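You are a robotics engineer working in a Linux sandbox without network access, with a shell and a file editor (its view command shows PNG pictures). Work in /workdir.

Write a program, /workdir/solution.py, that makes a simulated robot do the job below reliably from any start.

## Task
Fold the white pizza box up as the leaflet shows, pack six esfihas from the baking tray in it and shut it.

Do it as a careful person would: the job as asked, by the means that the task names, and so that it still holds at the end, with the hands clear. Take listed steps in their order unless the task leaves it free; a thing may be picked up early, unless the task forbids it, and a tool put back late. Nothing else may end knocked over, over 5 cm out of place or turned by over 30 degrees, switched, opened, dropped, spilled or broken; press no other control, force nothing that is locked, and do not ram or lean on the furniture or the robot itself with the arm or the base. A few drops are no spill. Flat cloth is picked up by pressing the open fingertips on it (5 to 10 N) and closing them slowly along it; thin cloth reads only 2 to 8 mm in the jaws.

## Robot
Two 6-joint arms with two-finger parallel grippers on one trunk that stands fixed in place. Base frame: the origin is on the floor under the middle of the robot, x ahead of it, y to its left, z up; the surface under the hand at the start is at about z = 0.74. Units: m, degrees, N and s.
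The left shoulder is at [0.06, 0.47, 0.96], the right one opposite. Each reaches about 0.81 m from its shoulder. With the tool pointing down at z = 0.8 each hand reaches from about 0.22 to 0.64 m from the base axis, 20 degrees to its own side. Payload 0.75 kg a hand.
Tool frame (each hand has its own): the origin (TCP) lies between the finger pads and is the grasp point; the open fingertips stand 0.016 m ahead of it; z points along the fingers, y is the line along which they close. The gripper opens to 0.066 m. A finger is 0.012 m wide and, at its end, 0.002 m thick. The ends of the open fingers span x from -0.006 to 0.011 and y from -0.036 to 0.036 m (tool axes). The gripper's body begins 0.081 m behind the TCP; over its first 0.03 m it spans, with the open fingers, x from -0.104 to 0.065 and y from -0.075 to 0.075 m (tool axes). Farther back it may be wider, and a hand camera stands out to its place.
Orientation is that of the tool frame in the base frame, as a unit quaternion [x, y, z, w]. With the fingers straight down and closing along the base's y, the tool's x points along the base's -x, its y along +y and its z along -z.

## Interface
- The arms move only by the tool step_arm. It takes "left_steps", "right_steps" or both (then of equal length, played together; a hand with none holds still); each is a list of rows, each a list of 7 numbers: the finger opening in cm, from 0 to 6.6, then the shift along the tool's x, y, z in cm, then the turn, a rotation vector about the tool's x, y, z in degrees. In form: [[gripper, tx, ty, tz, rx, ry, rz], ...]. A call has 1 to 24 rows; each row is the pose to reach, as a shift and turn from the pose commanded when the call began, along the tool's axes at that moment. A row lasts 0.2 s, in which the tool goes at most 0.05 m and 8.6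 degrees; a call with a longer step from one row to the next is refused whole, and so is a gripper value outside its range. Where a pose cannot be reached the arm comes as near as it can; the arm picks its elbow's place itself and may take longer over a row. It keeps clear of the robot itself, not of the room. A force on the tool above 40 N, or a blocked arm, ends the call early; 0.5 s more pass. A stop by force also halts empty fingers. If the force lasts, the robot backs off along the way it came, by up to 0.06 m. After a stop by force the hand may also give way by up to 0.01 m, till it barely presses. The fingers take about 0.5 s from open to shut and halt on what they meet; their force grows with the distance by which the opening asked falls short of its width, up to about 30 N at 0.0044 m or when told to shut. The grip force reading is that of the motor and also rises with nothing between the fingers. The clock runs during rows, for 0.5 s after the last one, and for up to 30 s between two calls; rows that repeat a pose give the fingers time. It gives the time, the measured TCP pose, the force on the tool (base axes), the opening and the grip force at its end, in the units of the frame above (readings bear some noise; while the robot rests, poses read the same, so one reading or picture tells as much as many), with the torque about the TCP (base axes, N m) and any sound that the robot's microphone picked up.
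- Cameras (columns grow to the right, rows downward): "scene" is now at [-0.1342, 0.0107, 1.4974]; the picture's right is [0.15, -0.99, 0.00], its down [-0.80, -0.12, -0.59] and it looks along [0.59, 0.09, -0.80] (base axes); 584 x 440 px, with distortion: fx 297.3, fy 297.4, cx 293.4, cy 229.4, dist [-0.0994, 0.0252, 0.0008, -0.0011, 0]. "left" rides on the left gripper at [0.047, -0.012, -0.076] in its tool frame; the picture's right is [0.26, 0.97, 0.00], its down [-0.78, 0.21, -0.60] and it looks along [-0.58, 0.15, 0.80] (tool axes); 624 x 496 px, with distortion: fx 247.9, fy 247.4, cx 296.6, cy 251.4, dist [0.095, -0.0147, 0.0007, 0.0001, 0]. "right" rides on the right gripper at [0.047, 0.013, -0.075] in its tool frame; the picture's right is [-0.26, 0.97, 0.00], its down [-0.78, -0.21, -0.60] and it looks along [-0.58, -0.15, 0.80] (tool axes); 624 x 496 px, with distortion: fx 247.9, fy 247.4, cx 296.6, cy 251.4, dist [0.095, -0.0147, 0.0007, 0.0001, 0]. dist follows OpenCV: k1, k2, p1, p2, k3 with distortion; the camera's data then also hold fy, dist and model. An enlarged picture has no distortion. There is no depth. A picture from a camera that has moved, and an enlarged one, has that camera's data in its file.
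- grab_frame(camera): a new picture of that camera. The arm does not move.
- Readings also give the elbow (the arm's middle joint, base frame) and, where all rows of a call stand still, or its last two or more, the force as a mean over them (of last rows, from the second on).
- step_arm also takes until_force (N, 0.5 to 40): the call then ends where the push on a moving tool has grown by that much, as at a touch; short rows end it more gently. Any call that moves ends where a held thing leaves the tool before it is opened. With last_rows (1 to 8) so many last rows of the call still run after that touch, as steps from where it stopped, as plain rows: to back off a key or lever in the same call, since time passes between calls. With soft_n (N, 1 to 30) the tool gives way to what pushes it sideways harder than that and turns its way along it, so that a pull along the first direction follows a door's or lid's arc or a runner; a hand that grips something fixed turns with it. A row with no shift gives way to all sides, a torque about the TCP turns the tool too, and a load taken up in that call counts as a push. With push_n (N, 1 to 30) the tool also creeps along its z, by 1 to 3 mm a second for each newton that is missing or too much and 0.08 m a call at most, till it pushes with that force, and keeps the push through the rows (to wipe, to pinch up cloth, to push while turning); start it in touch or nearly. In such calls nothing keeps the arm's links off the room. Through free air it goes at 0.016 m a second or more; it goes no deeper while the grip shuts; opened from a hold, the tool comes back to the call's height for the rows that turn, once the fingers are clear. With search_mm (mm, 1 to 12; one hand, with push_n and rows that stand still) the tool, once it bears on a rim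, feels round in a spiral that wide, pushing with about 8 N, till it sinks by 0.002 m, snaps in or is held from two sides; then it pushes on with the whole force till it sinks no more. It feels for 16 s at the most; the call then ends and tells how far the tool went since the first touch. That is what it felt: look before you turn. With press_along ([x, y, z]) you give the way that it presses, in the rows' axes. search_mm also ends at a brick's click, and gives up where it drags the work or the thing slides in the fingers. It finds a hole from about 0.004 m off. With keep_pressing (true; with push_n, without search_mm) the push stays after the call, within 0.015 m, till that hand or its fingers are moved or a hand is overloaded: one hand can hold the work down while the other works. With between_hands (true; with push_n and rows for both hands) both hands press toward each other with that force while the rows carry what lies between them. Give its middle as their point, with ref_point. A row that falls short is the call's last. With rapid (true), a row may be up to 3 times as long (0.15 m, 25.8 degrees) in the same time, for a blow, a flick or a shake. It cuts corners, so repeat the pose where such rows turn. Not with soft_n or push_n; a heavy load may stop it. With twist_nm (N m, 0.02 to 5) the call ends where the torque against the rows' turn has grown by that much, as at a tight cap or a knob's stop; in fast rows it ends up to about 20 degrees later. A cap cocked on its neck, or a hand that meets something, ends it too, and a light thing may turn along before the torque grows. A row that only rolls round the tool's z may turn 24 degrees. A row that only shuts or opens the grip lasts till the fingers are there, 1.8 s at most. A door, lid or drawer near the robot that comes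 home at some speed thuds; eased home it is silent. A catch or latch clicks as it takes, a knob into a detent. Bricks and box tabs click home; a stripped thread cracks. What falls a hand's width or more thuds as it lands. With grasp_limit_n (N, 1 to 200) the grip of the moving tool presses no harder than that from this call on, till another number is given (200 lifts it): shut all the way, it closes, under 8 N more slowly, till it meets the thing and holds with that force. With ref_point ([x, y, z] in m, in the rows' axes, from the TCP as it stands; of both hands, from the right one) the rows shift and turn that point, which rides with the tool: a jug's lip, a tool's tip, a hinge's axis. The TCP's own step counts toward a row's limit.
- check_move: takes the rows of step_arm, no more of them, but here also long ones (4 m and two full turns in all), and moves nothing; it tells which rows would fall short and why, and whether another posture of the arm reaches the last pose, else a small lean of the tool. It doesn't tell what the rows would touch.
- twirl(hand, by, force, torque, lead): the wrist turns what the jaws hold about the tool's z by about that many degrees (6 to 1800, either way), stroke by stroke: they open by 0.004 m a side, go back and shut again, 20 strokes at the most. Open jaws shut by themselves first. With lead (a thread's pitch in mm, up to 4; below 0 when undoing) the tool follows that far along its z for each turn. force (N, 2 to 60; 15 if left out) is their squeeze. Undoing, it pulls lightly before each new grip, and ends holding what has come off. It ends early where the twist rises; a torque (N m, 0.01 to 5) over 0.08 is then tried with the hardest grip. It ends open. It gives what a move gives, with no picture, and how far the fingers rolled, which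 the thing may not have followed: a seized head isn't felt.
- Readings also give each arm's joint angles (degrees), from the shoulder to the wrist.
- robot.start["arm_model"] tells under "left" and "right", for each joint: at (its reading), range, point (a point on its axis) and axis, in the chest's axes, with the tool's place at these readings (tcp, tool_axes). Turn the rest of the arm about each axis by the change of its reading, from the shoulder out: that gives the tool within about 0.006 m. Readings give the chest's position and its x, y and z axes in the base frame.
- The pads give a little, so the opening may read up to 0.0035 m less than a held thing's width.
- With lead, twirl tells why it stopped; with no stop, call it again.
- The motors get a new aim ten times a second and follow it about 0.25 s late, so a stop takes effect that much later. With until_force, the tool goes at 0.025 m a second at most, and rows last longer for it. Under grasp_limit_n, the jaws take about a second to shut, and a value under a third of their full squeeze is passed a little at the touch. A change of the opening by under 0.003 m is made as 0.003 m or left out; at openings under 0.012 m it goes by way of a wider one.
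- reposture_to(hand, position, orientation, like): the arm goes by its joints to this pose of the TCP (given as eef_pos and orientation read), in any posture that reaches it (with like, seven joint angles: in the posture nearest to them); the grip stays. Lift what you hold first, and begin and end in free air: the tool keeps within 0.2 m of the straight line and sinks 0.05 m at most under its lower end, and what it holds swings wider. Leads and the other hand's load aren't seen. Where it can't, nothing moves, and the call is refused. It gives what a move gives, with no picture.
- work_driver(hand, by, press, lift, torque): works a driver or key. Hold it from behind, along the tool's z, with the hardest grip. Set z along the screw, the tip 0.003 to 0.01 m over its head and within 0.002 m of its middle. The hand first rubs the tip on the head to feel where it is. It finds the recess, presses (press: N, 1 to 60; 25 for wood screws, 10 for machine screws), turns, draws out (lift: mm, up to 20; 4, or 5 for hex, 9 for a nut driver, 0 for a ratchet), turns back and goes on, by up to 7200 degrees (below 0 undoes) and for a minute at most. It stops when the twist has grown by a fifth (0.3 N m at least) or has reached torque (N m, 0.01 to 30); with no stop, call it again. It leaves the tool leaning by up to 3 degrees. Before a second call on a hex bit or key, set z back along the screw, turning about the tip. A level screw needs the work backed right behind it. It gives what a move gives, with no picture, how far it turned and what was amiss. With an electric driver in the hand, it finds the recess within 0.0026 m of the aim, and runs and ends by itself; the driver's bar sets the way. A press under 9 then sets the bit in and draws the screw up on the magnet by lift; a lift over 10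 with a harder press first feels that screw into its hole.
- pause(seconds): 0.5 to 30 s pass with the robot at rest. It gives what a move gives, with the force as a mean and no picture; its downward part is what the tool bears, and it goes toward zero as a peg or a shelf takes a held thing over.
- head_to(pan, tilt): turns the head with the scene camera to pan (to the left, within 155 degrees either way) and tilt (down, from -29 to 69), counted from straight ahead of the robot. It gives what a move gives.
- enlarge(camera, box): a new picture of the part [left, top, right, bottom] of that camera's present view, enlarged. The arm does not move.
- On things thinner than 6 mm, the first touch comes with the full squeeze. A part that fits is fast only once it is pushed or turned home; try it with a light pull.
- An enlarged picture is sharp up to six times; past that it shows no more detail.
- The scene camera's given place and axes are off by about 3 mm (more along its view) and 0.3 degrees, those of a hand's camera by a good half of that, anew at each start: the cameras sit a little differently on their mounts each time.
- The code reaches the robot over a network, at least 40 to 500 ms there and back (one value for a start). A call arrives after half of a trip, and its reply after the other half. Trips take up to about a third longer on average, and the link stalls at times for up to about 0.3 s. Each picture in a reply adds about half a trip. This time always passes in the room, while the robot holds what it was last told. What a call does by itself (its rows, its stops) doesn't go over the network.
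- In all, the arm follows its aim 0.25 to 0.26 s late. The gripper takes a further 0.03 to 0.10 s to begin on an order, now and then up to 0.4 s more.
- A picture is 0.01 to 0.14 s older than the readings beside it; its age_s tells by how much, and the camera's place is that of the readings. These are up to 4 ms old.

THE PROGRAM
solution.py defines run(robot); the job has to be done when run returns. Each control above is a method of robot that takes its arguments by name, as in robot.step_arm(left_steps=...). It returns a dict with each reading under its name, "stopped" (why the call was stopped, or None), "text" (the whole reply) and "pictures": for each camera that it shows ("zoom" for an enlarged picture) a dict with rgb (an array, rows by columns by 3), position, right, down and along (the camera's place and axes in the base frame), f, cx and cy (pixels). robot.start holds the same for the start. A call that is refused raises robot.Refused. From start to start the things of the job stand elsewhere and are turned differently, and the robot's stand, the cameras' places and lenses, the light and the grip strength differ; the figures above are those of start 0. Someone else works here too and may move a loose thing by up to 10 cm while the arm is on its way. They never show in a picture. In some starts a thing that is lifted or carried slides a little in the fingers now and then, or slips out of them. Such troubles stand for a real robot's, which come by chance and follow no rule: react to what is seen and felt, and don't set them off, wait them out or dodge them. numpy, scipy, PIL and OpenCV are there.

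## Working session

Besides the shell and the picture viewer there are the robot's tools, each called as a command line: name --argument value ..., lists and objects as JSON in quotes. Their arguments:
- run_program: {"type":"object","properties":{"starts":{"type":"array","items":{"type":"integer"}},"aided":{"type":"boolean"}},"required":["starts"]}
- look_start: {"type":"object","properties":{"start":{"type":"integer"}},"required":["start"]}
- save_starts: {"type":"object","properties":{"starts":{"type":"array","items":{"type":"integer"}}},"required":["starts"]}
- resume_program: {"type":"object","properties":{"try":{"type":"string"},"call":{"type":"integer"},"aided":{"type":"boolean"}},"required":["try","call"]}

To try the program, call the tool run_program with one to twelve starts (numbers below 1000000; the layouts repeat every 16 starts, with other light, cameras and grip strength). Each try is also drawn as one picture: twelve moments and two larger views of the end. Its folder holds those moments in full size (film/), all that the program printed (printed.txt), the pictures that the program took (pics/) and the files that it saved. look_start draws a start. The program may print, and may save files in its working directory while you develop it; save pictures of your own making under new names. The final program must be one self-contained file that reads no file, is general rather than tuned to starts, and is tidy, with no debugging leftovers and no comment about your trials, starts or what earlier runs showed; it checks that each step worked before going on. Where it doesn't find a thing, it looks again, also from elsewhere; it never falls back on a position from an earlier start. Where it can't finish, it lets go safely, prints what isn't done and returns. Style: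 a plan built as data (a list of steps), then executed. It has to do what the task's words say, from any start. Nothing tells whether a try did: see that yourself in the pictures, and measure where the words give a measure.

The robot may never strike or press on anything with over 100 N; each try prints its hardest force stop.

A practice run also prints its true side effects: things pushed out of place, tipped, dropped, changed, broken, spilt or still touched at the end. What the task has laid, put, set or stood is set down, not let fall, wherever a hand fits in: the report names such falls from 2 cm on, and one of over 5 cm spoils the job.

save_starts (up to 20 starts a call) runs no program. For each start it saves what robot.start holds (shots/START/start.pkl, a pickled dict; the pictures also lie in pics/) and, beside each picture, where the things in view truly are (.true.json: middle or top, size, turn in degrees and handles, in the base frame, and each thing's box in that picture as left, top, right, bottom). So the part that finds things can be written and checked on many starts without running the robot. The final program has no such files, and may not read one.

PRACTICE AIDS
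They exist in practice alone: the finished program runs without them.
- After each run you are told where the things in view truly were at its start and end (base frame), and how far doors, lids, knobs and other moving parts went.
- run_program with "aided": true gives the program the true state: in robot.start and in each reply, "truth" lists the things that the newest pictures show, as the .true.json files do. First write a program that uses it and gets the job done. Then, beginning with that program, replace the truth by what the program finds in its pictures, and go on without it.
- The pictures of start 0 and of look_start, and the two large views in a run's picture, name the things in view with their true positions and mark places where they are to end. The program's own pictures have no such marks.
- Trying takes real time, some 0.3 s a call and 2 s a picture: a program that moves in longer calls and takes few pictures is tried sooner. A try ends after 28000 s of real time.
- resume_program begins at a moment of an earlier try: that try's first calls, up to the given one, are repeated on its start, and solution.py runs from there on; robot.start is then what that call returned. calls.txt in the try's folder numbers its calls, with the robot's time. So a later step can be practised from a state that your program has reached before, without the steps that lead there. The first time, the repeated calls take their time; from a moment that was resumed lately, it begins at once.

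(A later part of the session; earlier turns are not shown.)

```bash
cd /workdir; cat src/d_arm.py src/e_room.py
```

```text
# ---------------------------------------------------------------- the arms

SHOULDER = {'left': np.array([60.0, 470, 960]), 'right': np.array([60.0, -470, 960])}
SIGNS = {'left': np.array([-1.0, 1, 1, -1, 1, -1]), 'right': np.ones(6)}
UPPER_ARM, FOREARM, HAND = np.array([59.55, 0, 300]), 300.0, 199.7
LOWEST, HIGHEST = np.array([-175, -104, 22, -175, -105, -175]), np.array([175, 63, 165, 175, 120, 175])
STIFFNESS = np.array([43.0, 230, 220, 70, 35, 10])  # N m / rad
LIKELY_ERROR = np.array([2, 1.5, 1.5, 3, 3, 3, 8, 8, 4, 2, 2, 2, 0.3, 0.3, 0.3])
PARKED = np.array([-15.0, -40, 125, 0, 45, 0])
TIP, CAMERA, OPEN = np.array([3, 0, 13.5]), np.array([47.0, 0, -76]), 66.0
SIGHT = about(1, -14)[:, 2]  # from the camera, through the part of its picture that the fingers leave free
HULL = np.array([(x, side * y, z) for side in (1, -1) for x, y, z in (
    (0, 36, 13), (0, 75, -81), (0, 75, -111), (-104, 30, -90), (65, 22, -76), (28, 28, -200), (-28, 28, -200))]) - TIP
# Wrist postures: bent down, bent up, or with the whole arm in one upright plane.
BENT, FLIPPED, PLANAR = 1, -1, 0


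class Pose(namedtuple('Pose', 'point axes grip', defaults=[None])):
    """The point between the fingertips, the tool's axes and the opening."""

    def above(self, height):
        return self._replace(point=self.point + height * UP)


def forward(side, joints):
    """TCP and tool axes, and a point and the axis of each joint."""
    angles = np.moveaxis(joints * SIGNS[side], -1, 0)
    R, point, pivots, hinges = np.eye(3), SHOULDER[side], [], []
    links = {1: UPPER_ARM, 2: UP * FOREARM, 5: UP * HAND}
    for k, axis in enumerate((2, 1, 1, 2, 1, 2)):
        R = R @ about(axis, angles[k])
        pivots.append(point)
        hinges.append(R[..., axis] * SIGNS[side][k])
        point = point + R @ links.get(k, np.zeros(3))
    return point, R, np.stack(np.broadcast_arrays(*pivots), -2), np.stack(hinges, -2)


def bearing(v):
    return np.degrees(np.arctan2(v[..., 1], v[..., 0]))


def arccos(x):
    return np.degrees(np.arccos(np.clip(x, -1, 1)))


def inverse(side, tcp, axes, posture):
    """Joint angles for a tool pose; out of reach, those of the stretched arm."""
    wrist = tcp - axes[..., 2] * HAND - SHOULDER[side]
    waist, reach, upper = bearing(wrist), np.linalg.norm(wrist, axis=-1), np.linalg.norm(UPPER_ARM)
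    slope, crook = arccos(wrist[..., 2] / reach), arccos(UPPER_ARM[2] / upper)
    shoulder = slope - crook - arccos((upper ** 2 + reach ** 2 - FOREARM ** 2) / (2 * upper * reach))
    fore = slope + arccos((FOREARM ** 2 + reach ** 2 - upper ** 2) / (2 * FOREARM * reach))
    M = about(1, -fore) @ about(2, -waist) @ axes
    if posture == PLANAR:
        hand = 0 * waist, bearing(M[..., [2, 0], 2]), 0 * waist
    else:
        hand = (bearing(posture * M[..., 2]), posture * arccos(M[..., 2, 2]),
                bearing(posture * M[..., 2, :] * [-1, 1, 1]))
    return np.stack([waist, shoulder, fore - shoulder, *hand], -1) * SIGNS[side]


def sag_and_friction(side, joints):
    """How far each joint sags under the arm's weight, and how far it trails a move."""
    _, R, pivots, hinges = forward(side, joints)
    shoulder, elbow, wrist = pivots[[0, 2, 3]]
    load = np.zeros(6)
    for centre, mass, last in ((0.35 * shoulder + 0.65 * elbow, 0.8, 1), ((elbow + wrist) / 2, 0.95, 2),
                               (wrist + 90 * R[:, 2], 0.75, 5)):
        load += mass * 9.81e-3 * (np.cross(centre - pivots, -UP) * hinges).sum(1) * (np.arange(6) <= last)
    return (load * [0, 0.155, 0.145, 0.5, 0.8, 0],
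            [0.33, 0.1, 0.43, 0.12, 0.13, 0.3] + abs(load) * [0, 0.08, 0, 0, 0.07, 0])


def stack(poses):
    return np.array([p.point for p in poses]), np.array([p.axes for p in poses])


def hull_of(points, axes):
    return points[..., None, :] + HULL @ np.swapaxes(axes, -1, -2)


class Arm:
    """One arm, commanded in true poses: it allows for its measured errors, sag, friction and softness."""

    def __init__(self, cell, side):
        self.cell, self.side = cell, side
        self.error = np.zeros(15)  # joint offsets, shoulder shift, camera shift and turn
        self.measured, self.posture, self.drift = False, BENT, np.zeros(6)
        self.sent, self.grip, self.goal = self.joints(), self.width, self.pose()

    def read(self, name):
        return self.cell.reply[self.side + '_' + name]

    @property
    def width(self):
        return 1000 * self.read('gripper_width')

    def joints(self):
        """The joint readings, made finer by the pose reading."""
        rough = np.delete(self.read('joint angles'), 2)
        fine = inverse(self.side, 1000 * np.array(self.read('eef_pos')),
                       Rotation.from_quat(self.read('orientation')).as_matrix(), BENT if rough[4] >= 0 else FLIPPED)
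        return fine if abs(fine - rough).max() < 0.5 else rough

    def pose(self, joints=None):
        tcp, axes = forward(self.side, (self.joints() if joints is None else joints) + self.error[:6])[:2]
        return Pose(tcp + axes @ TIP + self.error[6:9], axes)

    def solve(self, points, axes, posture):
        points = points - self.error[6:9]
        if posture == PLANAR:
            axes = about(2, bearing(points - SHOULDER[self.side])) @ about(1, arccos(axes[..., 2, 2]))
        return inverse(self.side, points - axes @ TIP, axes, posture) - self.error[:6]

    def slanted(self, point, tilt, grip=None):
        """The planar pose with the fingers tilted away from the shoulder."""
        azimuth = bearing(point - self.error[6:9] - SHOULDER[self.side])
        return Pose(point, about(2, azimuth) @ about(1, 180 - tilt), grip)

    def margin(self, points, axes, posture):
        """The least room along a path: degrees to the joints' limits, millimetres to things around."""
        joints = np.unwrap(self.solve(points, axes, posture), period=360, axis=-2)
        room = np.minimum(joints - LOWEST, HIGHEST - joints).min(-1)
        if posture != PLANAR:
            room = np.minimum(room, abs(joints[..., 4]) - 12)
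        return np.minimum(room, self.clearance(points, axes)).min(-1)

    def clearance(self, points, axes):
        """The hand's room from the robot's own platform and shoulder, and from the things around."""
        hull = hull_of(points, axes)
        x, y, z = np.moveaxis(hull - self.error[6:9] - SHOULDER[self.side], -1, 0)
        robot = np.minimum(np.maximum(x - 128, z + 65), np.hypot(x, y) - 115)
        return np.minimum(robot, self.cell.room.for_hand(hull)).min(-1)

    def resync(self):
        """After a stop the command is the pose that the arm had then; it has sagged from there since."""
        self.sent = self.joints() - 0.8 * sag_and_friction(self.side, self.joints())[0]

    def send(self, aims, grips, **options):
        """Play joint aims and openings as rows."""
        rows, joints, grip = [], self.sent, self.grip
        for aim, opening in zip(aims, grips):
            (p0, R0), (p1, R1) = forward(self.side, joints)[:2], forward(self.side, aim)[:2]
            count = int(max(np.linalg.norm(p1 - p0) / 44, np.linalg.norm(turn_of(R0.T @ R1)) / 8)) + 1
            rows += [[joints + (aim - joints) * k / count, grip + (opening - grip) * k / count]
                     for k in range(1, count + 1)]
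            joints, grip = aim, opening
        # The gripper makes no change under 3 mm, so small ones are gathered.
        grip, last, way = self.grip, 0, 0
        for index, row in enumerate(rows):
            if abs(row[1] - grip) > 3.05:
                grip, last, way = row[1], index, np.sign(row[1] - grip)
            row[1] = grip
        if (grips[-1] - grip) * way > 0:
            for row in rows[last:]:
                row[1] = grips[-1]
        while rows:
            p0, R0 = forward(self.side, self.sent)[:2]
            played = []
            for joints, grip in rows[:24]:
                p, R = forward(self.side, joints)[:2]
                played.append(np.r_[np.clip(grip, 0, OPEN) / 10, (p - p0) @ R0 / 10, turn_of(R0.T @ R)].tolist())
            reply = self.cell.call('step_arm', **{self.side + '_steps': played}, **options)
            stop = reply['stopped'] or ('out of reach' if 'out of reach' in reply['text'] else '')
            count = int(re.search(r'row (\d+)', stop + ' row 24').group(1))
            self.sent, self.grip = rows[:count][-1]
            rows = rows[count:] or rows[-1:] * bool(stop)
            if stop:
                self.resync()
                if 'left the tool' in stop:
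                    return self.send(*zip(*rows), **options)
                self.goal = self.pose()
                raise Retry(stop)

    def path(self, poses, push=0.0, step=12, swing=5, **options):
        """Follow poses in straight lines, pushing down (or along a vector) with that many newtons."""
        force = -UP * push if np.isscalar(push) else push
        point, axes, grip = self.goal.point, self.goal.axes, self.grip
        targets, grips = [], [grip]
        for pose in poses:
            spin, opening = turn_of(axes.T @ pose.axes), grip if pose.grip is None else pose.grip
            count = int(max(np.linalg.norm(pose.point - point) / step, np.linalg.norm(spin) / swing, 1e-3) + 0.999)
            for t in np.arange(1, count + 1) / count:
                targets.append(self.solve(point + (pose.point - point) * t, axes @ turn(spin * t), self.posture))
                grips.append(grip + (opening - grip) * t)
            point, axes, grip = pose.point, pose.axes, opening
        before, aims = self.joints(), []
        if abs(np.diff([before] + targets, axis=0)).max() > 60 or min(q[2] for q in targets) < 14:
            raise Retry('out of reach')
        for target in targets:
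            sag, friction = sag_and_friction(self.side, target)
            tcp, R, pivots, hinges = forward(self.side, target)
            give = np.degrees(np.cross(tcp + R @ TIP - pivots, force) * hinges).sum(1) / 1000 / STIFFNESS
            self.drift = np.clip(self.drift + 2 * np.clip((target - before) / 0.08, -1, 1), -1, 1)
            if not aims:
                aims.append(before - sag + 0.8 * friction * self.drift + give)
            aims.append(target - sag + friction * self.drift + give)
            before = target
        self.goal = Pose(point, axes)
        self.send(aims, grips, **options)

    def move(self, point, push=0.0, **options):
        self.path([Pose(point, self.goal.axes)], push, **options)

    def press_on(self, poses, push, **options):
        """Follow poses with a firm push, eased where the force comes near a stop; returns the push that is left."""
        for first in range(0, len(poses), 3):
            push -= np.clip(np.linalg.norm(self.read('force')) - 25, 0, push / 2)
            self.path(poses[first:first + 3], push, **options)
        return push

    def bear(self, push):
        """Press from where the hand stands, with no joint about to slip either way."""
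        self.goal, self.drift = self.pose(), np.zeros(6)
        self.path([self.goal], push)

    def fingers(self, opening, **options):
        self.send([self.sent], [opening], **options)

    def settle(self):
        """Take up what is left between the hand and its goal."""
        for _ in range(3):
            if np.linalg.norm(self.pose().point - self.goal.point) < 1:
                return
            target = self.solve(self.goal.point, self.goal.axes, self.posture)
            miss, (sag, friction) = target - self.joints(), sag_and_friction(self.side, target)
            way = np.sign(miss) * (abs(miss) > 0.05)
            aim = np.where(way * self.drift > 0.9, self.sent + miss, target - sag + friction * way)
            self.drift = np.where(way == 0, self.drift, way)
            self.send([np.where(way == 0, self.sent, aim)], [self.grip])

    def touch(self, pose, push):
        """Come down on a surface; returns how much higher it lies than the pose."""
        self.path([pose.above(8)])
        self.settle()
        self.move(pose.point - 4 * UP, push, step=4)
        higher = self.pose().point[2] - pose.point[2] - 1
        self.goal = Pose(pose.point + higher * UP, pose.axes)
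        return higher

    def raised(self, joints, height):
        """These joints with the shoulder swung back until the hand is above that height."""
        tries = joints - np.outer(np.arange(0, 60, 1.5), [0, 1, 0, 0, 0, 0])
        lowest = hull_of(*self.pose(tries)[:2])[..., 2].min(-1)
        return tries[np.minimum(lowest, TABLE + height).argmax()]

    def swing_to(self, joints, grip=None):
        """Go by the joints through free air, as near as the arm can come."""
        self.goal, self.drift = self.pose(joints), np.zeros(6)
        if abs(joints - self.joints()).max() > 1.5 or grip is not None and abs(grip - self.grip) > 3:
            try:
                self.send([joints - sag_and_friction(self.side, joints)[0]], [self.grip if grip is None else grip],
                          grasp_limit_n=200)
            except Retry as stop:
                if str(stop) != 'out of reach':
                    raise

    def reposture(self, start, end, depth=0):
        aim = end - sag_and_friction(self.side, end)[0]
        tcp, axes = forward(self.side, aim)[:2]
        try:
            reply = self.cell.call('reposture_to', hand=self.side, position=(tcp / 1000).tolist(),
                                   orientation=Rotation.from_matrix(axes).as_quat().tolist(),
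                                   like=np.insert(aim, 2, 0).tolist())
        except Retry:
            if depth > 2:
                raise
            self.reposture(start, (start + end) / 2, depth + 1)
            return self.reposture((start + end) / 2, end, depth + 1)
        self.sent = aim
        if reply['stopped']:
            self.resync()
            raise Retry(reply['stopped'])

    def travel(self, target, grip=None):
        """Open the fingers, rise clear of everything, cross over and come down on these joint angles."""
        if self.grip < OPEN - 4:
            self.fingers(OPEN)
        ceiling = self.cell.ceiling()
        for height in ceiling + np.array([40, 110, 190, 270]):
            start, end = self.raised(self.joints(), height), self.raised(target, height)
            points, axes = self.pose(np.linspace(start, end, 16))[:2]
            if hull_of(points, axes)[..., 2].min() > TABLE + ceiling + 15 and self.clearance(points, axes).min() > 0:
                break
        self.swing_to(start)
        self.reposture(start, end)
        self.swing_to(target, grip)

    def go(self, pose, posture):
        self.posture = posture
        self.travel(self.solve(pose.point, pose.axes, posture), pose.grip)

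    def park(self):
        if abs(self.joints() - PARKED).max() > 5:
            self.travel(PARKED, OPEN)

    def let_go(self):
        """Open the fingers till nothing presses on them, and draw them out."""
        self.goal = self.pose()
        if self.goal.point[2] < TABLE + 80:
            for opening in steps(min(self.width, OPEN - 1), OPEN, 16):
                self.fingers(opening)
                if self.read('gripper_force') < 1:
                    break
            self.move(self.goal.point + 10 * UP - 45 * self.goal.axes[:, 2], grasp_limit_n=200)

    def view(self):
        joints, picture = self.joints(), self.cell.robot.grab_frame(camera=self.side)['pictures'][self.side]
        view = View(picture, self.cell.room, 1.5, lambda *stated: self.camera(joints, stated, self.error))
        view.joints = joints
        return view

    def camera(self, joints, stated, error):
        """Where a camera that is stated to be there truly is, if the arm has these errors."""
        (p0, R0), (p1, R1) = (forward(self.side, joints + k * error[:6])[:2] for k in (0, 1))
        return (p1 + error[6:9] + R1 @ ((stated[0] - p0) @ R0 + error[9:12]),
                R1 @ turn(error[12:]) @ R0.T @ stated[1])

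    def viewpoints(self, target, distance, tilts):
        """Poses and postures that have the target in sight."""
        lowest = TABLE + self.cell.ceiling()
        for azimuth, tilt, posture in product(range(0, 360, 30), tilts, (BENT, FLIPPED)):
            axes = about(2, azimuth) @ about(1, 180 - tilt)
            point = target + axes @ (TIP - CAMERA - distance * SIGHT)
            if (point[2] > lowest and self.clearance(point, axes) > 20
                    and self.margin(point[None], axes[None], posture) > 3):
                yield Pose(point, axes, OPEN), posture

    def fit(self, views, touched=None):
        """Fit the arm's errors to aligned pictures and to its joints on touching the card; returns the worst miss."""
        def misses(error):
            cameras = [self.camera(view.joints, view.stated, error) for view in views]
            return np.array([view.firmness @ np.r_[eye - view.eye, turn_of(axes @ view.axes.T)]
                             for view, (eye, axes) in zip(views, cameras)])

        def residuals(error):
            self.error = error
            height = 0 if touched is None else self.pose(touched).point[2] - TABLE - CARD - 1
            return np.r_[misses(error).ravel(), error / LIKELY_ERROR, height / 0.5]

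        self.error = least_squares(residuals, self.error, x_scale=LIKELY_ERROR, ftol=1e-4).x
        return np.linalg.norm(misses(self.error), axis=1).max()


# ---------------------------------------------------------------- the room

GRID = np.stack(np.meshgrid(np.arange(0, 1000, 5.0), np.arange(-700, 1200, 5.0), [TABLE], indexing='ij'), -1)[:, :, 0]


def distance_from(mask):
    """Distance from a region of the grid, below zero inside it."""
    return 5 * (ndimage.distance_transform_edt(~mask) - ndimage.distance_transform_edt(mask))


def convex(mask):
    corners = cv2.convexHull(np.argwhere(mask)[:, ::-1].astype(np.int32))
    return cv2.fillConvexPoly(np.zeros(mask.shape, np.uint8), corners, 1) > 0


def main_part(mask, weights):
    """The connected part of a mask that holds the most weight."""
    labels, count = ndimage.label(mask)
    totals = ndimage.sum(weights, labels, range(1, count + 1))
    if not np.any(totals):
        raise Retry('the table, the leaflet or the tray is not seen')
    return labels == 1 + np.argmax(totals)


class Room:
    """How far each spot on the table's level is from the table's edge, the leaflet and the tray."""

    def __init__(self):
        self.edge = self.tray = np.full(GRID.shape[:2], 999.0)
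        self.leaflet = 520 - GRID[..., 0]

    def survey(self, view, box, esfihas):
        pixels = view.project(GRID)
        light, brown = view.sample(view.light, pixels), view.sample(view.brown, pixels)
        card = box.shows(view.eye, (GRID - view.eye).reshape(-1, 3)).reshape(light.shape) != BROWN
        card = ndimage.binary_dilation(card, iterations=3)
        bare = ndimage.binary_opening((brown > 0.18) | card, iterations=3)
        bare, table = main_part(bare, card), np.zeros_like(bare)
        (x0, x1), (y0, y1) = (
            (int(np.percentile(part.argmax(0), 40)), len(part) - int(np.percentile(part[::-1].argmax(0), 40)))
            for part in (bare[:, bare.sum(0) > 30], bare.T[:, bare.sum(1) > 60]))
        table[x0:x1, y0:y1] = True
        things = ndimage.binary_opening(table & ~((brown > 0.18) | card), iterations=2)
        food = np.zeros_like(table)
        for esfiha in esfihas:
            food |= np.linalg.norm((GRID - esfiha)[..., :2], axis=-1) < 45
        self.edge = -distance_from(table) - 10
        self.tray = distance_from(convex(main_part(things & (distance_from(food) < 60) | food, food)))
        self.leaflet = distance_from(convex(main_part(things & (self.tray > 0), (light > 0.55) & (self.edge > 0))))

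    @staticmethod
    def at(field, points):
        index = np.clip(np.round((points - GRID[0, 0])[..., :2] / 5).astype(int), 0, np.array(field.shape) - 1)
        return field[index[..., 0], index[..., 1]]

    def is_bare(self, points):
        return np.min([self.at(field, points) for field in (self.edge, self.leaflet, self.tray)], 0) > 0

    def for_hand(self, points):
        """How far points of a hand are from the leaflet and, where they are low, from the table's edge."""
        height = points[..., 2] - TABLE
        leaflet = np.maximum(self.at(self.leaflet, points) + 0.6 * height - 15, height - 290)
        return np.minimum(leaflet, np.maximum(self.at(self.edge, points), 3 * (height - 8)))

    def for_box(self, box, places, rises=False):
        """The box's room at each of these places; what lies low and stays so fits under the robot's platform."""
        def placed(points):
            return np.c_[places[:, :2], 0 * places[:, 0]][:, None] + points @ about(2, -places[:, 2])

        outline = box.to_box(box.rim())[::12]
        rim, middles = placed(outline), placed(np.array([(0, 0, 0), (0, 250, 0)], float))
        platform = rim[..., 0] - np.where((outline[:, 2] > 50) | rises, 187, 105)
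        clear = np.minimum.reduce([self.at(self.leaflet, rim) - 10, self.at(self.tray, rim) - 5, platform])
        return np.minimum(clear.min(-1), (self.at(self.edge, middles) - [45, 10]).min(-1))
```

```bash
cd /workdir; cat src/f_cell.py src/h_move.py src/p_plan.py
```

```text
# ---------------------------------------------------------------- looking and making room

PLACES = np.array(list(product(range(250, 521, 10), range(-40, 641, 20), range(-50, 51, 5))), float)


class Cell:
    """The robot's arms, and what is known of the room and the box."""

    def __init__(self, robot):
        self.robot, self.reply, self.clicks, self.locked = robot, robot.start, 0, False
        self.room, self.box, self.scene = Room(), None, None
        self.packed, self.outside, self.vacated = [], [], []  # esfihas in the box and elsewhere, spots on the tray
        self.focus, self.outcomes = None, []  # the crease being worked, and the angles that this may leave
        self.left, self.right = Arm(self, 'left'), Arm(self, 'right')

    def call(self, control, **arguments):
        try:
            self.reply = getattr(self.robot, control)(**arguments)
        except self.robot.Refused as refusal:
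            raise Retry(str(refusal))
        self.clicks += len(re.findall(r'\bclick\b', self.reply['text']))
        return self.reply

    def ceiling(self):
        """The height above which a hand is clear of the box."""
        return max(90, self.extent()[:, 2].max() - TABLE + 15) if self.box else 90

    def overview(self):
        """A picture of the whole table, with both arms out of the way."""
        self.right.park()
        self.left.park()
        self.call('head_to', pan=15, tilt=50)
        self.scene = View(self.robot.grab_frame(camera='scene')['pictures']['scene'], self.room)
        return self.scene

    def close_up(self, points):
        """An enlarged picture of these points and what lies round them, from where the head took its overview."""
        pixels = self.scene.project(points)
        part = np.clip([pixels.min(0) - 10, pixels.max(0) + 10], 0, self.scene.light.shape[::-1]).astype(int)
        return View(self.robot.enlarge(camera='scene', box=part.ravel().tolist())['pictures']['zoom'], self.room)

    def guesses(self):
        """The shapes that the box may have now."""
        return [self.box.bent(outcome) for outcome in self.outcomes + [{}]] if self.box else []

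    def extent(self):
        return np.vstack([box.rim() for box in self.guesses()])

    def esfihas_outside(self, view):
        return [e for e in find_esfihas(view, (450, -120), 330) if abs(self.box.to_box(e)[:2]).max() > 110]

    def survey(self):
        """Find the box, the tray and the free part of the table from above."""
        view = self.overview()
        guesses = [Box((400, 220, 0), box.angles) for box in self.guesses()] or [Box((400, 220, 0))]
        fit = max((Fit([view], box).searched(260, 45, 12).refined(FIXED, (5, 3, 2, 2)) for box in guesses), key=Fit.merit)
        expect(fit.agreement() > 0.45, 'the box is not seen')
        self.box = fit.box
        esfihas = self.esfihas_outside(view)
        if len(esfihas) > 3:
            self.room.survey(view, self.box, esfihas)

    def measure(self, arm, count):
        """Measure an arm's errors from pictures of the box, taken in postures as unlike as can be."""
        choices = [choice for spot in product((-90, 90), (-120, 120, 320), [0])
                   for choice in arm.viewpoints(self.box.to_world(spot), 230, (-25, 0, 20, 40))]
        expect(len(choices) >= count, 'the hand cannot get a view of the box')
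        joints = np.array([arm.solve(pose.point, pose.axes, posture) for pose, posture in choices])
        joints *= [3, 3, 2, 0.6, 1, 0.6]
        nearest, views = -np.linalg.norm(joints - np.median(joints, 0), axis=1), []
        arm.error[:] = 0
        for index in range(count + 3):
            pick = nearest.argmax()
            distance = np.linalg.norm(joints - joints[pick], axis=1)
            nearest = np.minimum(nearest, distance) if index else distance
            arm.go(*choices[pick])
            view = arm.view()
            if align_camera(view, self.box):
                views.append(view)
                expect(arm.fit(views) < 8, 'the box has moved')
            if len(views) == count:
                return views
        raise Retry('the box is not seen')

    def start(self):
        """Find the box, and measure the left arm by pictures of it and a touch on it."""
        self.survey()
        arm, views = self.left, self.measure(self.left, 8)
        spots = [Pose(self.box.to_world((u, v, CARD)), about(2, azimuth) @ about(1, 180), 40)
                 for u, v, azimuth in product((0, -60, 60), (0, 60), (0, -45))]
        spot = max(spots, key=lambda pose: min(12, arm.margin(*stack([pose]), BENT)))
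        arm.go(spot.above(40), BENT)
        arm.touch(spot, 2)
        arm.fit(views, touched=arm.joints())
        arm.path([spot.above(40)])
        arm.measured = True

    def peer(self, arm, target, sight, distance):
        """A picture from the viewpoint that looks at the target most nearly along this line of sight."""
        def cost(choice):
            pose, posture = choice
            line = unit(target - pose.point - pose.axes @ (CAMERA - TIP))
            travel = abs(arm.solve(pose.point, pose.axes, posture) - arm.joints()).max()
            return travel / 10 + arccos(line @ sight) + arccos(line @ pose.axes @ SIGHT) / 2

        inward = unit((SHOULDER[arm.side] - target) * [1, 1, 0])
        choices = [choice for inset in (0, 60, 120)
                   for choice in arm.viewpoints(target + inset * inward, distance, (-25, -5, 15, 35))]
        expect(choices, 'the hand cannot get a view')
        arm.go(*min(choices, key=cost))
        return arm.view()

    def look(self):
        """Match the box anew to pictures from the head and the left hand, two if a crease has been worked."""
        spot, out = (self.focus.spot * [1, 1, 0], self.focus.out) if self.focus else (0 * UP, np.array([0.0, -1, 0]))
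        self.right.park()
        for attempt in range(3):
            views = [self.peer(self.left, self.box.to_world(spot + 10 * UP), -cs(slant) @ [UP, self.box.axes @ out],
                               self.ceiling() + 140 + 40 * attempt)
                     for slant in ((25, -35) if self.outcomes or attempt else (0,))]
            box = locate([self.close_up(self.extent())] + views, self.box, self.outcomes)
            if box:
                self.box, self.focus, self.outcomes = box, None, []
                return
            if attempt:
                self.survey()
        raise Retry('the box is not seen')

    def take_stock(self):
        """Match the box anew, and see from above which esfihas lie in it and which do not."""
        self.look()
        self.outside = self.esfihas_outside(self.overview())
        close = self.close_up(self.box.to_world(list(product((-120, 120), (-120, 220), (0, 45)))))
        fit = Fit([close], self.box).refined(FIXED, (12, 8, 5, 3))
        expect(fit.agreement() > 0.45, 'the box is not seen')
        seen = [fit.box.to_box(e)[:2] for e in find_esfihas(fit.views[0], fit.box.origin, 140)]
        self.packed = [e for e in seen if abs(e).max() < 100]

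    def check_lid(self):
        """Match the box anew from above, where all of a raised lid is in sight."""
        self.overview()
        box = locate([self.close_up(self.extent())], self.box, self.outcomes)
        if box:
            self.box, self.outcomes = box, []
        else:
            self.look()

    def confirm(self, arm):
        """Whether pictures from the head and from where this hand is show the box as it was; they make its place finer."""
        box = locate([self.close_up(self.extent()), arm.view()], self.box, [])
        if box and box.is_like(self.box):
            self.box = Box(box.place, self.box.angles)
            return True
        return False

    def approach(self, crease, hover, posture, outcomes):
        """Bring the left hand over its work, and make sure from there that the box is still as it was."""
        self.left.go(hover(), posture)
        if not self.confirm(self.left):
            before, self.focus = self.box, crease
            self.look()
            expect(self.box.is_like(before), 'the box has moved')
            self.left.go(hover(), posture)
        self.focus, self.outcomes = crease if outcomes else None, outcomes

    def margins(self, arm, poses, posture, places):
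        """The room that the arm would have for these poses with the box at each of these places."""
        points, axes = stack(poses)
        spin = about(2, places[:, 2] - self.box.place[2])
        points = (points - self.box.origin) @ np.swapaxes(spin, 1, 2) + TABLE * UP
        return arm.margin(points + np.c_[places[:, :2], 0 * places[:, 0]][:, None], spin[:, None] @ axes, posture)

    def room_for(self, paths, places):
        """The left arm's room at each of these places for the best of these paths, in its better posture."""
        return np.max([self.margins(self.left, path, p, places) for path in paths for p in (BENT, FLIPPED)], 0)

    def here(self):
        return self.box.place[None]

    def free_places(self):
        return PLACES[self.room.for_box(self.box, PLACES) > 0]

    def require(self, room_at):
        """Raise Misplaced if a move has too little room here, by this function of places, and the box can be moved."""
        here = room_at(self.here())[0]
        if here < 1:
            places = self.free_places()
            there = room_at(places)
            shift = there.max() > here + 4 and plan_move(self, places, there)
            if shift:
                raise Misplaced(*shift)
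            expect(here > -10, 'the box cannot be moved')

    def choose(self, options, poses):
        """The option and posture that leave the left arm most room for its poses."""
        pairs = list(product(options, (BENT, FLIPPED)))
        rooms = [self.margins(self.left, poses(option), posture, self.here())[0] for option, posture in pairs]
        return pairs[np.argmax(np.minimum(rooms, 12) - 0.2 * np.arange(len(pairs)))]

    def begin(self, options, poses, outcomes, movable=True, rises=False):
        """Choose among creases for a move with these poses, and bring the hand to the first pose."""
        if movable:
            self.require(lambda places: np.minimum(self.room_for(map(poses, options), places),
                                                   self.room.for_box(self.box, places, rises) + 25 * (not rises)))
        crease, posture = self.choose(options, poses)
        self.approach(crease, lambda: poses(crease)[0], posture, outcomes)
        return crease
# ---------------------------------------------------------------- moving the box

EARS = [name for name in NAMES if name.endswith('ear')]
EFFORT = np.array([1, 1, 3]) / 100  # of a change of place


def grip_on(crease):
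    """The poses that take the box by this flap; the last one pinches it."""
    angle = crease.cell.box[crease.name]
    if angle >= 60:
        return [crease.astride(angle, 70, 32), crease.astride(angle, 17, 32), crease.astride(angle, 17)]
    way, depth = crease.fork(crease.edge(), -42, 26)
    return way + [crease.astride(48, length_of(crease.name) - depth - 4)]


def handles(cell):
    """The flaps by which the box may be moved, with the poses for that and what using each costs."""
    box = cell.box
    for side in ('far side', 'near side'):
        for crease in creases(cell, side, (0, 60, -60)) * bool(box[side] > RAISED):
            yield crease, grip_on(crease), [], 0 if box[side] >= 60 else 3
    for ear in EARS:
        for crease in ear_creases(cell, ear) * bool(box[PANELS[ear].parent] < 8):
            if box[ear] > RAISED:
                yield crease, grip_on(crease), [], 2
            else:
                yield (crease, [crease.at(64, 8, -42, 28, OUTSIDE), crease.astride(48, 24)],
                       [crease.at(60, 0, -7, OPEN, OUTSIDE), crease.at(-14, 3, 34, 58, INSIDE)], 4)


def plan_move(cell, places, room):
    """The handle, posture and place that give most room for the next move, or get nearest to such a place."""
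    arm, start = cell.left, cell.box.place
    good = places[room >= min(5, room.max() - 1)]
    short, short_now = (cKDTree(good * EFFORT).query(p * EFFORT)[0] for p in (places, start))
    depth = cKDTree(places[room < 1] * EFFORT).query(places * EFFORT)[0] if (room < 1).any() else 0
    worth = (0.5 * np.clip(room, 0, 12) + 8 * np.minimum(depth, 0.3) - 10 * short
             - abs(places - start) @ EFFORT - 0.03 * abs(places[:, 2]))
    now = min(0, cell.room.for_box(cell.box, cell.here())[0]) - 5
    ways = [start + share * (places - start) for share in (0.25, 0.5, 0.75, 1)]
    clear = np.all([cell.room.for_box(cell.box, way) > now for way in ways[:3]], 0)
    clear &= (abs(places - start) @ EFFORT > 0.12) & (short < short_now - 0.05)
    best = (-np.inf, None)
    for (crease, poses, prying, cost), posture in product(handles(cell), (BENT, FLIPPED)):
        reach = 2 + min(cell.room_for([prying or poses], cell.here())[0],
                        cell.margins(arm, poses, posture, cell.here())[0])
        if reach > -8:
            carried = np.min([cell.margins(arm, poses[-2:], posture, way) for way in ways]
                             + [cell.margins(arm, poses, posture, places) + 2], 0)
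            scores = np.where(clear & (carried > -5), worth - cost + 2 * np.minimum(carried, min(0, reach)), -np.inf)
            best = max(best, (scores.max(), (crease, posture, places[scores.argmax()])), key=lambda pair: pair[0])
    return best[1]


def move_box(cell, crease, posture, place):
    """Drag the box to a place by a side or an ear; an ear that still lies flat is only raised."""
    if cell.box[crease.name] <= RAISED:
        return lift_ear(cell, crease.name, movable=False)
    cell.approach(crease, lambda: grip_on(crease)[0], posture, [])
    arm, way, start, carried = cell.left, grip_on(crease), cell.box, []
    arm.path(way[1:2])
    arm.path(way[2:], step=6)
    arm.fingers(0)
    for share in np.linspace(0, 1, 8):
        cell.box = Box(start.place + share * (place - start.place), start.angles)
        carried.append(grip_on(crease)[-1])
    arm.path([pose.above(3) for pose in carried] + carried[-1:], step=20)
    arm.path(grip_on(crease)[-2::-1], step=15)




# ---------------------------------------------------------------- the plan

Step = namedtuple('Step', 'done move arguments', defaults=[()])
Stage = namedtuple('Stage', 'title steps look', defaults=[Cell.look])
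ALLOWANCE = 18  # for one step; its own move costs 3, and moving the box for it 1


def bent(goal):
    """A test for one of these creases having reached its angle."""
    return lambda cell: any(cell.box[name] >= angle for name, angle in goal.items())


def side_steps(which):
    side = which + ' side'
    return [Step(bent({side: 14}), lever_side, [side]),
            Step(bent({side: 32}), pry_side, [side]),
            Step(bent({side: 60}), bite_side, [side]),
            Step(bent({side: 78}), draw_over, [side, (0, 45, -45), 45, 162])]


def ear_steps(which):
    front, back = which + ' front ear', which + ' back ear'
    return [Step(bent({front: 70}), roll_ear, [front, 148, 36, 18, 85]),
            Step(bent({back: 81}), roll_ear, [back, 162, 40, 22, 95])]


def wing_steps(which):
    wing = which + ' wing'
    return [Step(bent({wing: 45}), bend_tab, [wing, (260, 225, 295), 126, 75]),
            Step(bent({wing: 86}), draw_over, [wing, (260, 225, 295), 38, 173])]


PLAN = [
    Stage('find the box', [Step(lambda cell: cell.left.measured, Cell.start)]),
    Stage('fold the sides up', side_steps('far') + side_steps('near')),
    Stage('fold the four ears in', ear_steps('near') + ear_steps('far')),
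    Stage('fold the front wall up and roll it over the ears', [
        Step(bent({'front wall': 9, STRIP: 34}), rock, ['front wall', 44]),
        Step(bent({STRIP: 34}), raise_strip),
        Step(bent({'front wall': 42, STRIP: 85}), raise_wall),
        Step(bent({STRIP: 66}), crease_top),
        Step(bent({'front wall': 82}), fold_strip),
        Step(lambda cell: cell.locked, press_strip)]),
    Stage('raise the back wall and the lid', [Step(bent({'back wall': 7}), rock, ['back wall', 46])]),
    Stage('fold the wings and the flap in', wing_steps('far') + wing_steps('near')
          + [Step(bent({'flap': 50}), bend_tab, ['flap', [0], 116, 75])]),
    Stage('pack six esfihas', [Step(lambda cell: cell.right.measured, measure_right)]
          + [Step(holds(count), pack_esfiha) for count in range(1, 7)], Cell.take_stock),
    Stage('shut the lid', [Step(bent({LONG: 174}), shut_lid)], Cell.check_lid),
]


def attempt(cell, step):
    """Make a step's move, or move the box for it; returns what that cost of the step's allowance."""
    try:
        step.move(cell, *step.arguments)
        return 3
    except Misplaced as need:
        move_box(cell, *need.args)
        return 1


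def let_go(cell):
    for arm in (cell.right, cell.left):
        with suppress(Retry):
            arm.let_go()


def work(cell, stage):
    """Go on with the first step of a stage that is not done, and look after each move; True once all are done."""
    spent, index, moved = [0] * len(stage.steps), 0, False
    while spent[index] < ALLOWANCE + 6:
        try:
            if moved and cell.left.measured:
                stage.look(cell)
            pending = [k for k, step in enumerate(stage.steps) if not step.done(cell)]
            if not pending or spent[pending[0]] >= ALLOWANCE:
                return not pending
            index, moved = pending[0], True
            spent[index] += attempt(cell, stage.steps[index])
        except Exception as reason:
            print('again:', reason)
            spent[index] += 2
            let_go(cell)
    return False


def run(robot):
    cell, remaining = Cell(robot), list(PLAN)
    while remaining and work(cell, remaining[0]):
        del remaining[0]
    let_go(cell)
    for arm in (cell.right, cell.left):
        with suppress(Retry):
            arm.park()
    print('not done: ' + '; '.join(stage.title for stage in remaining) if remaining else 'the box is packed and shut')
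```

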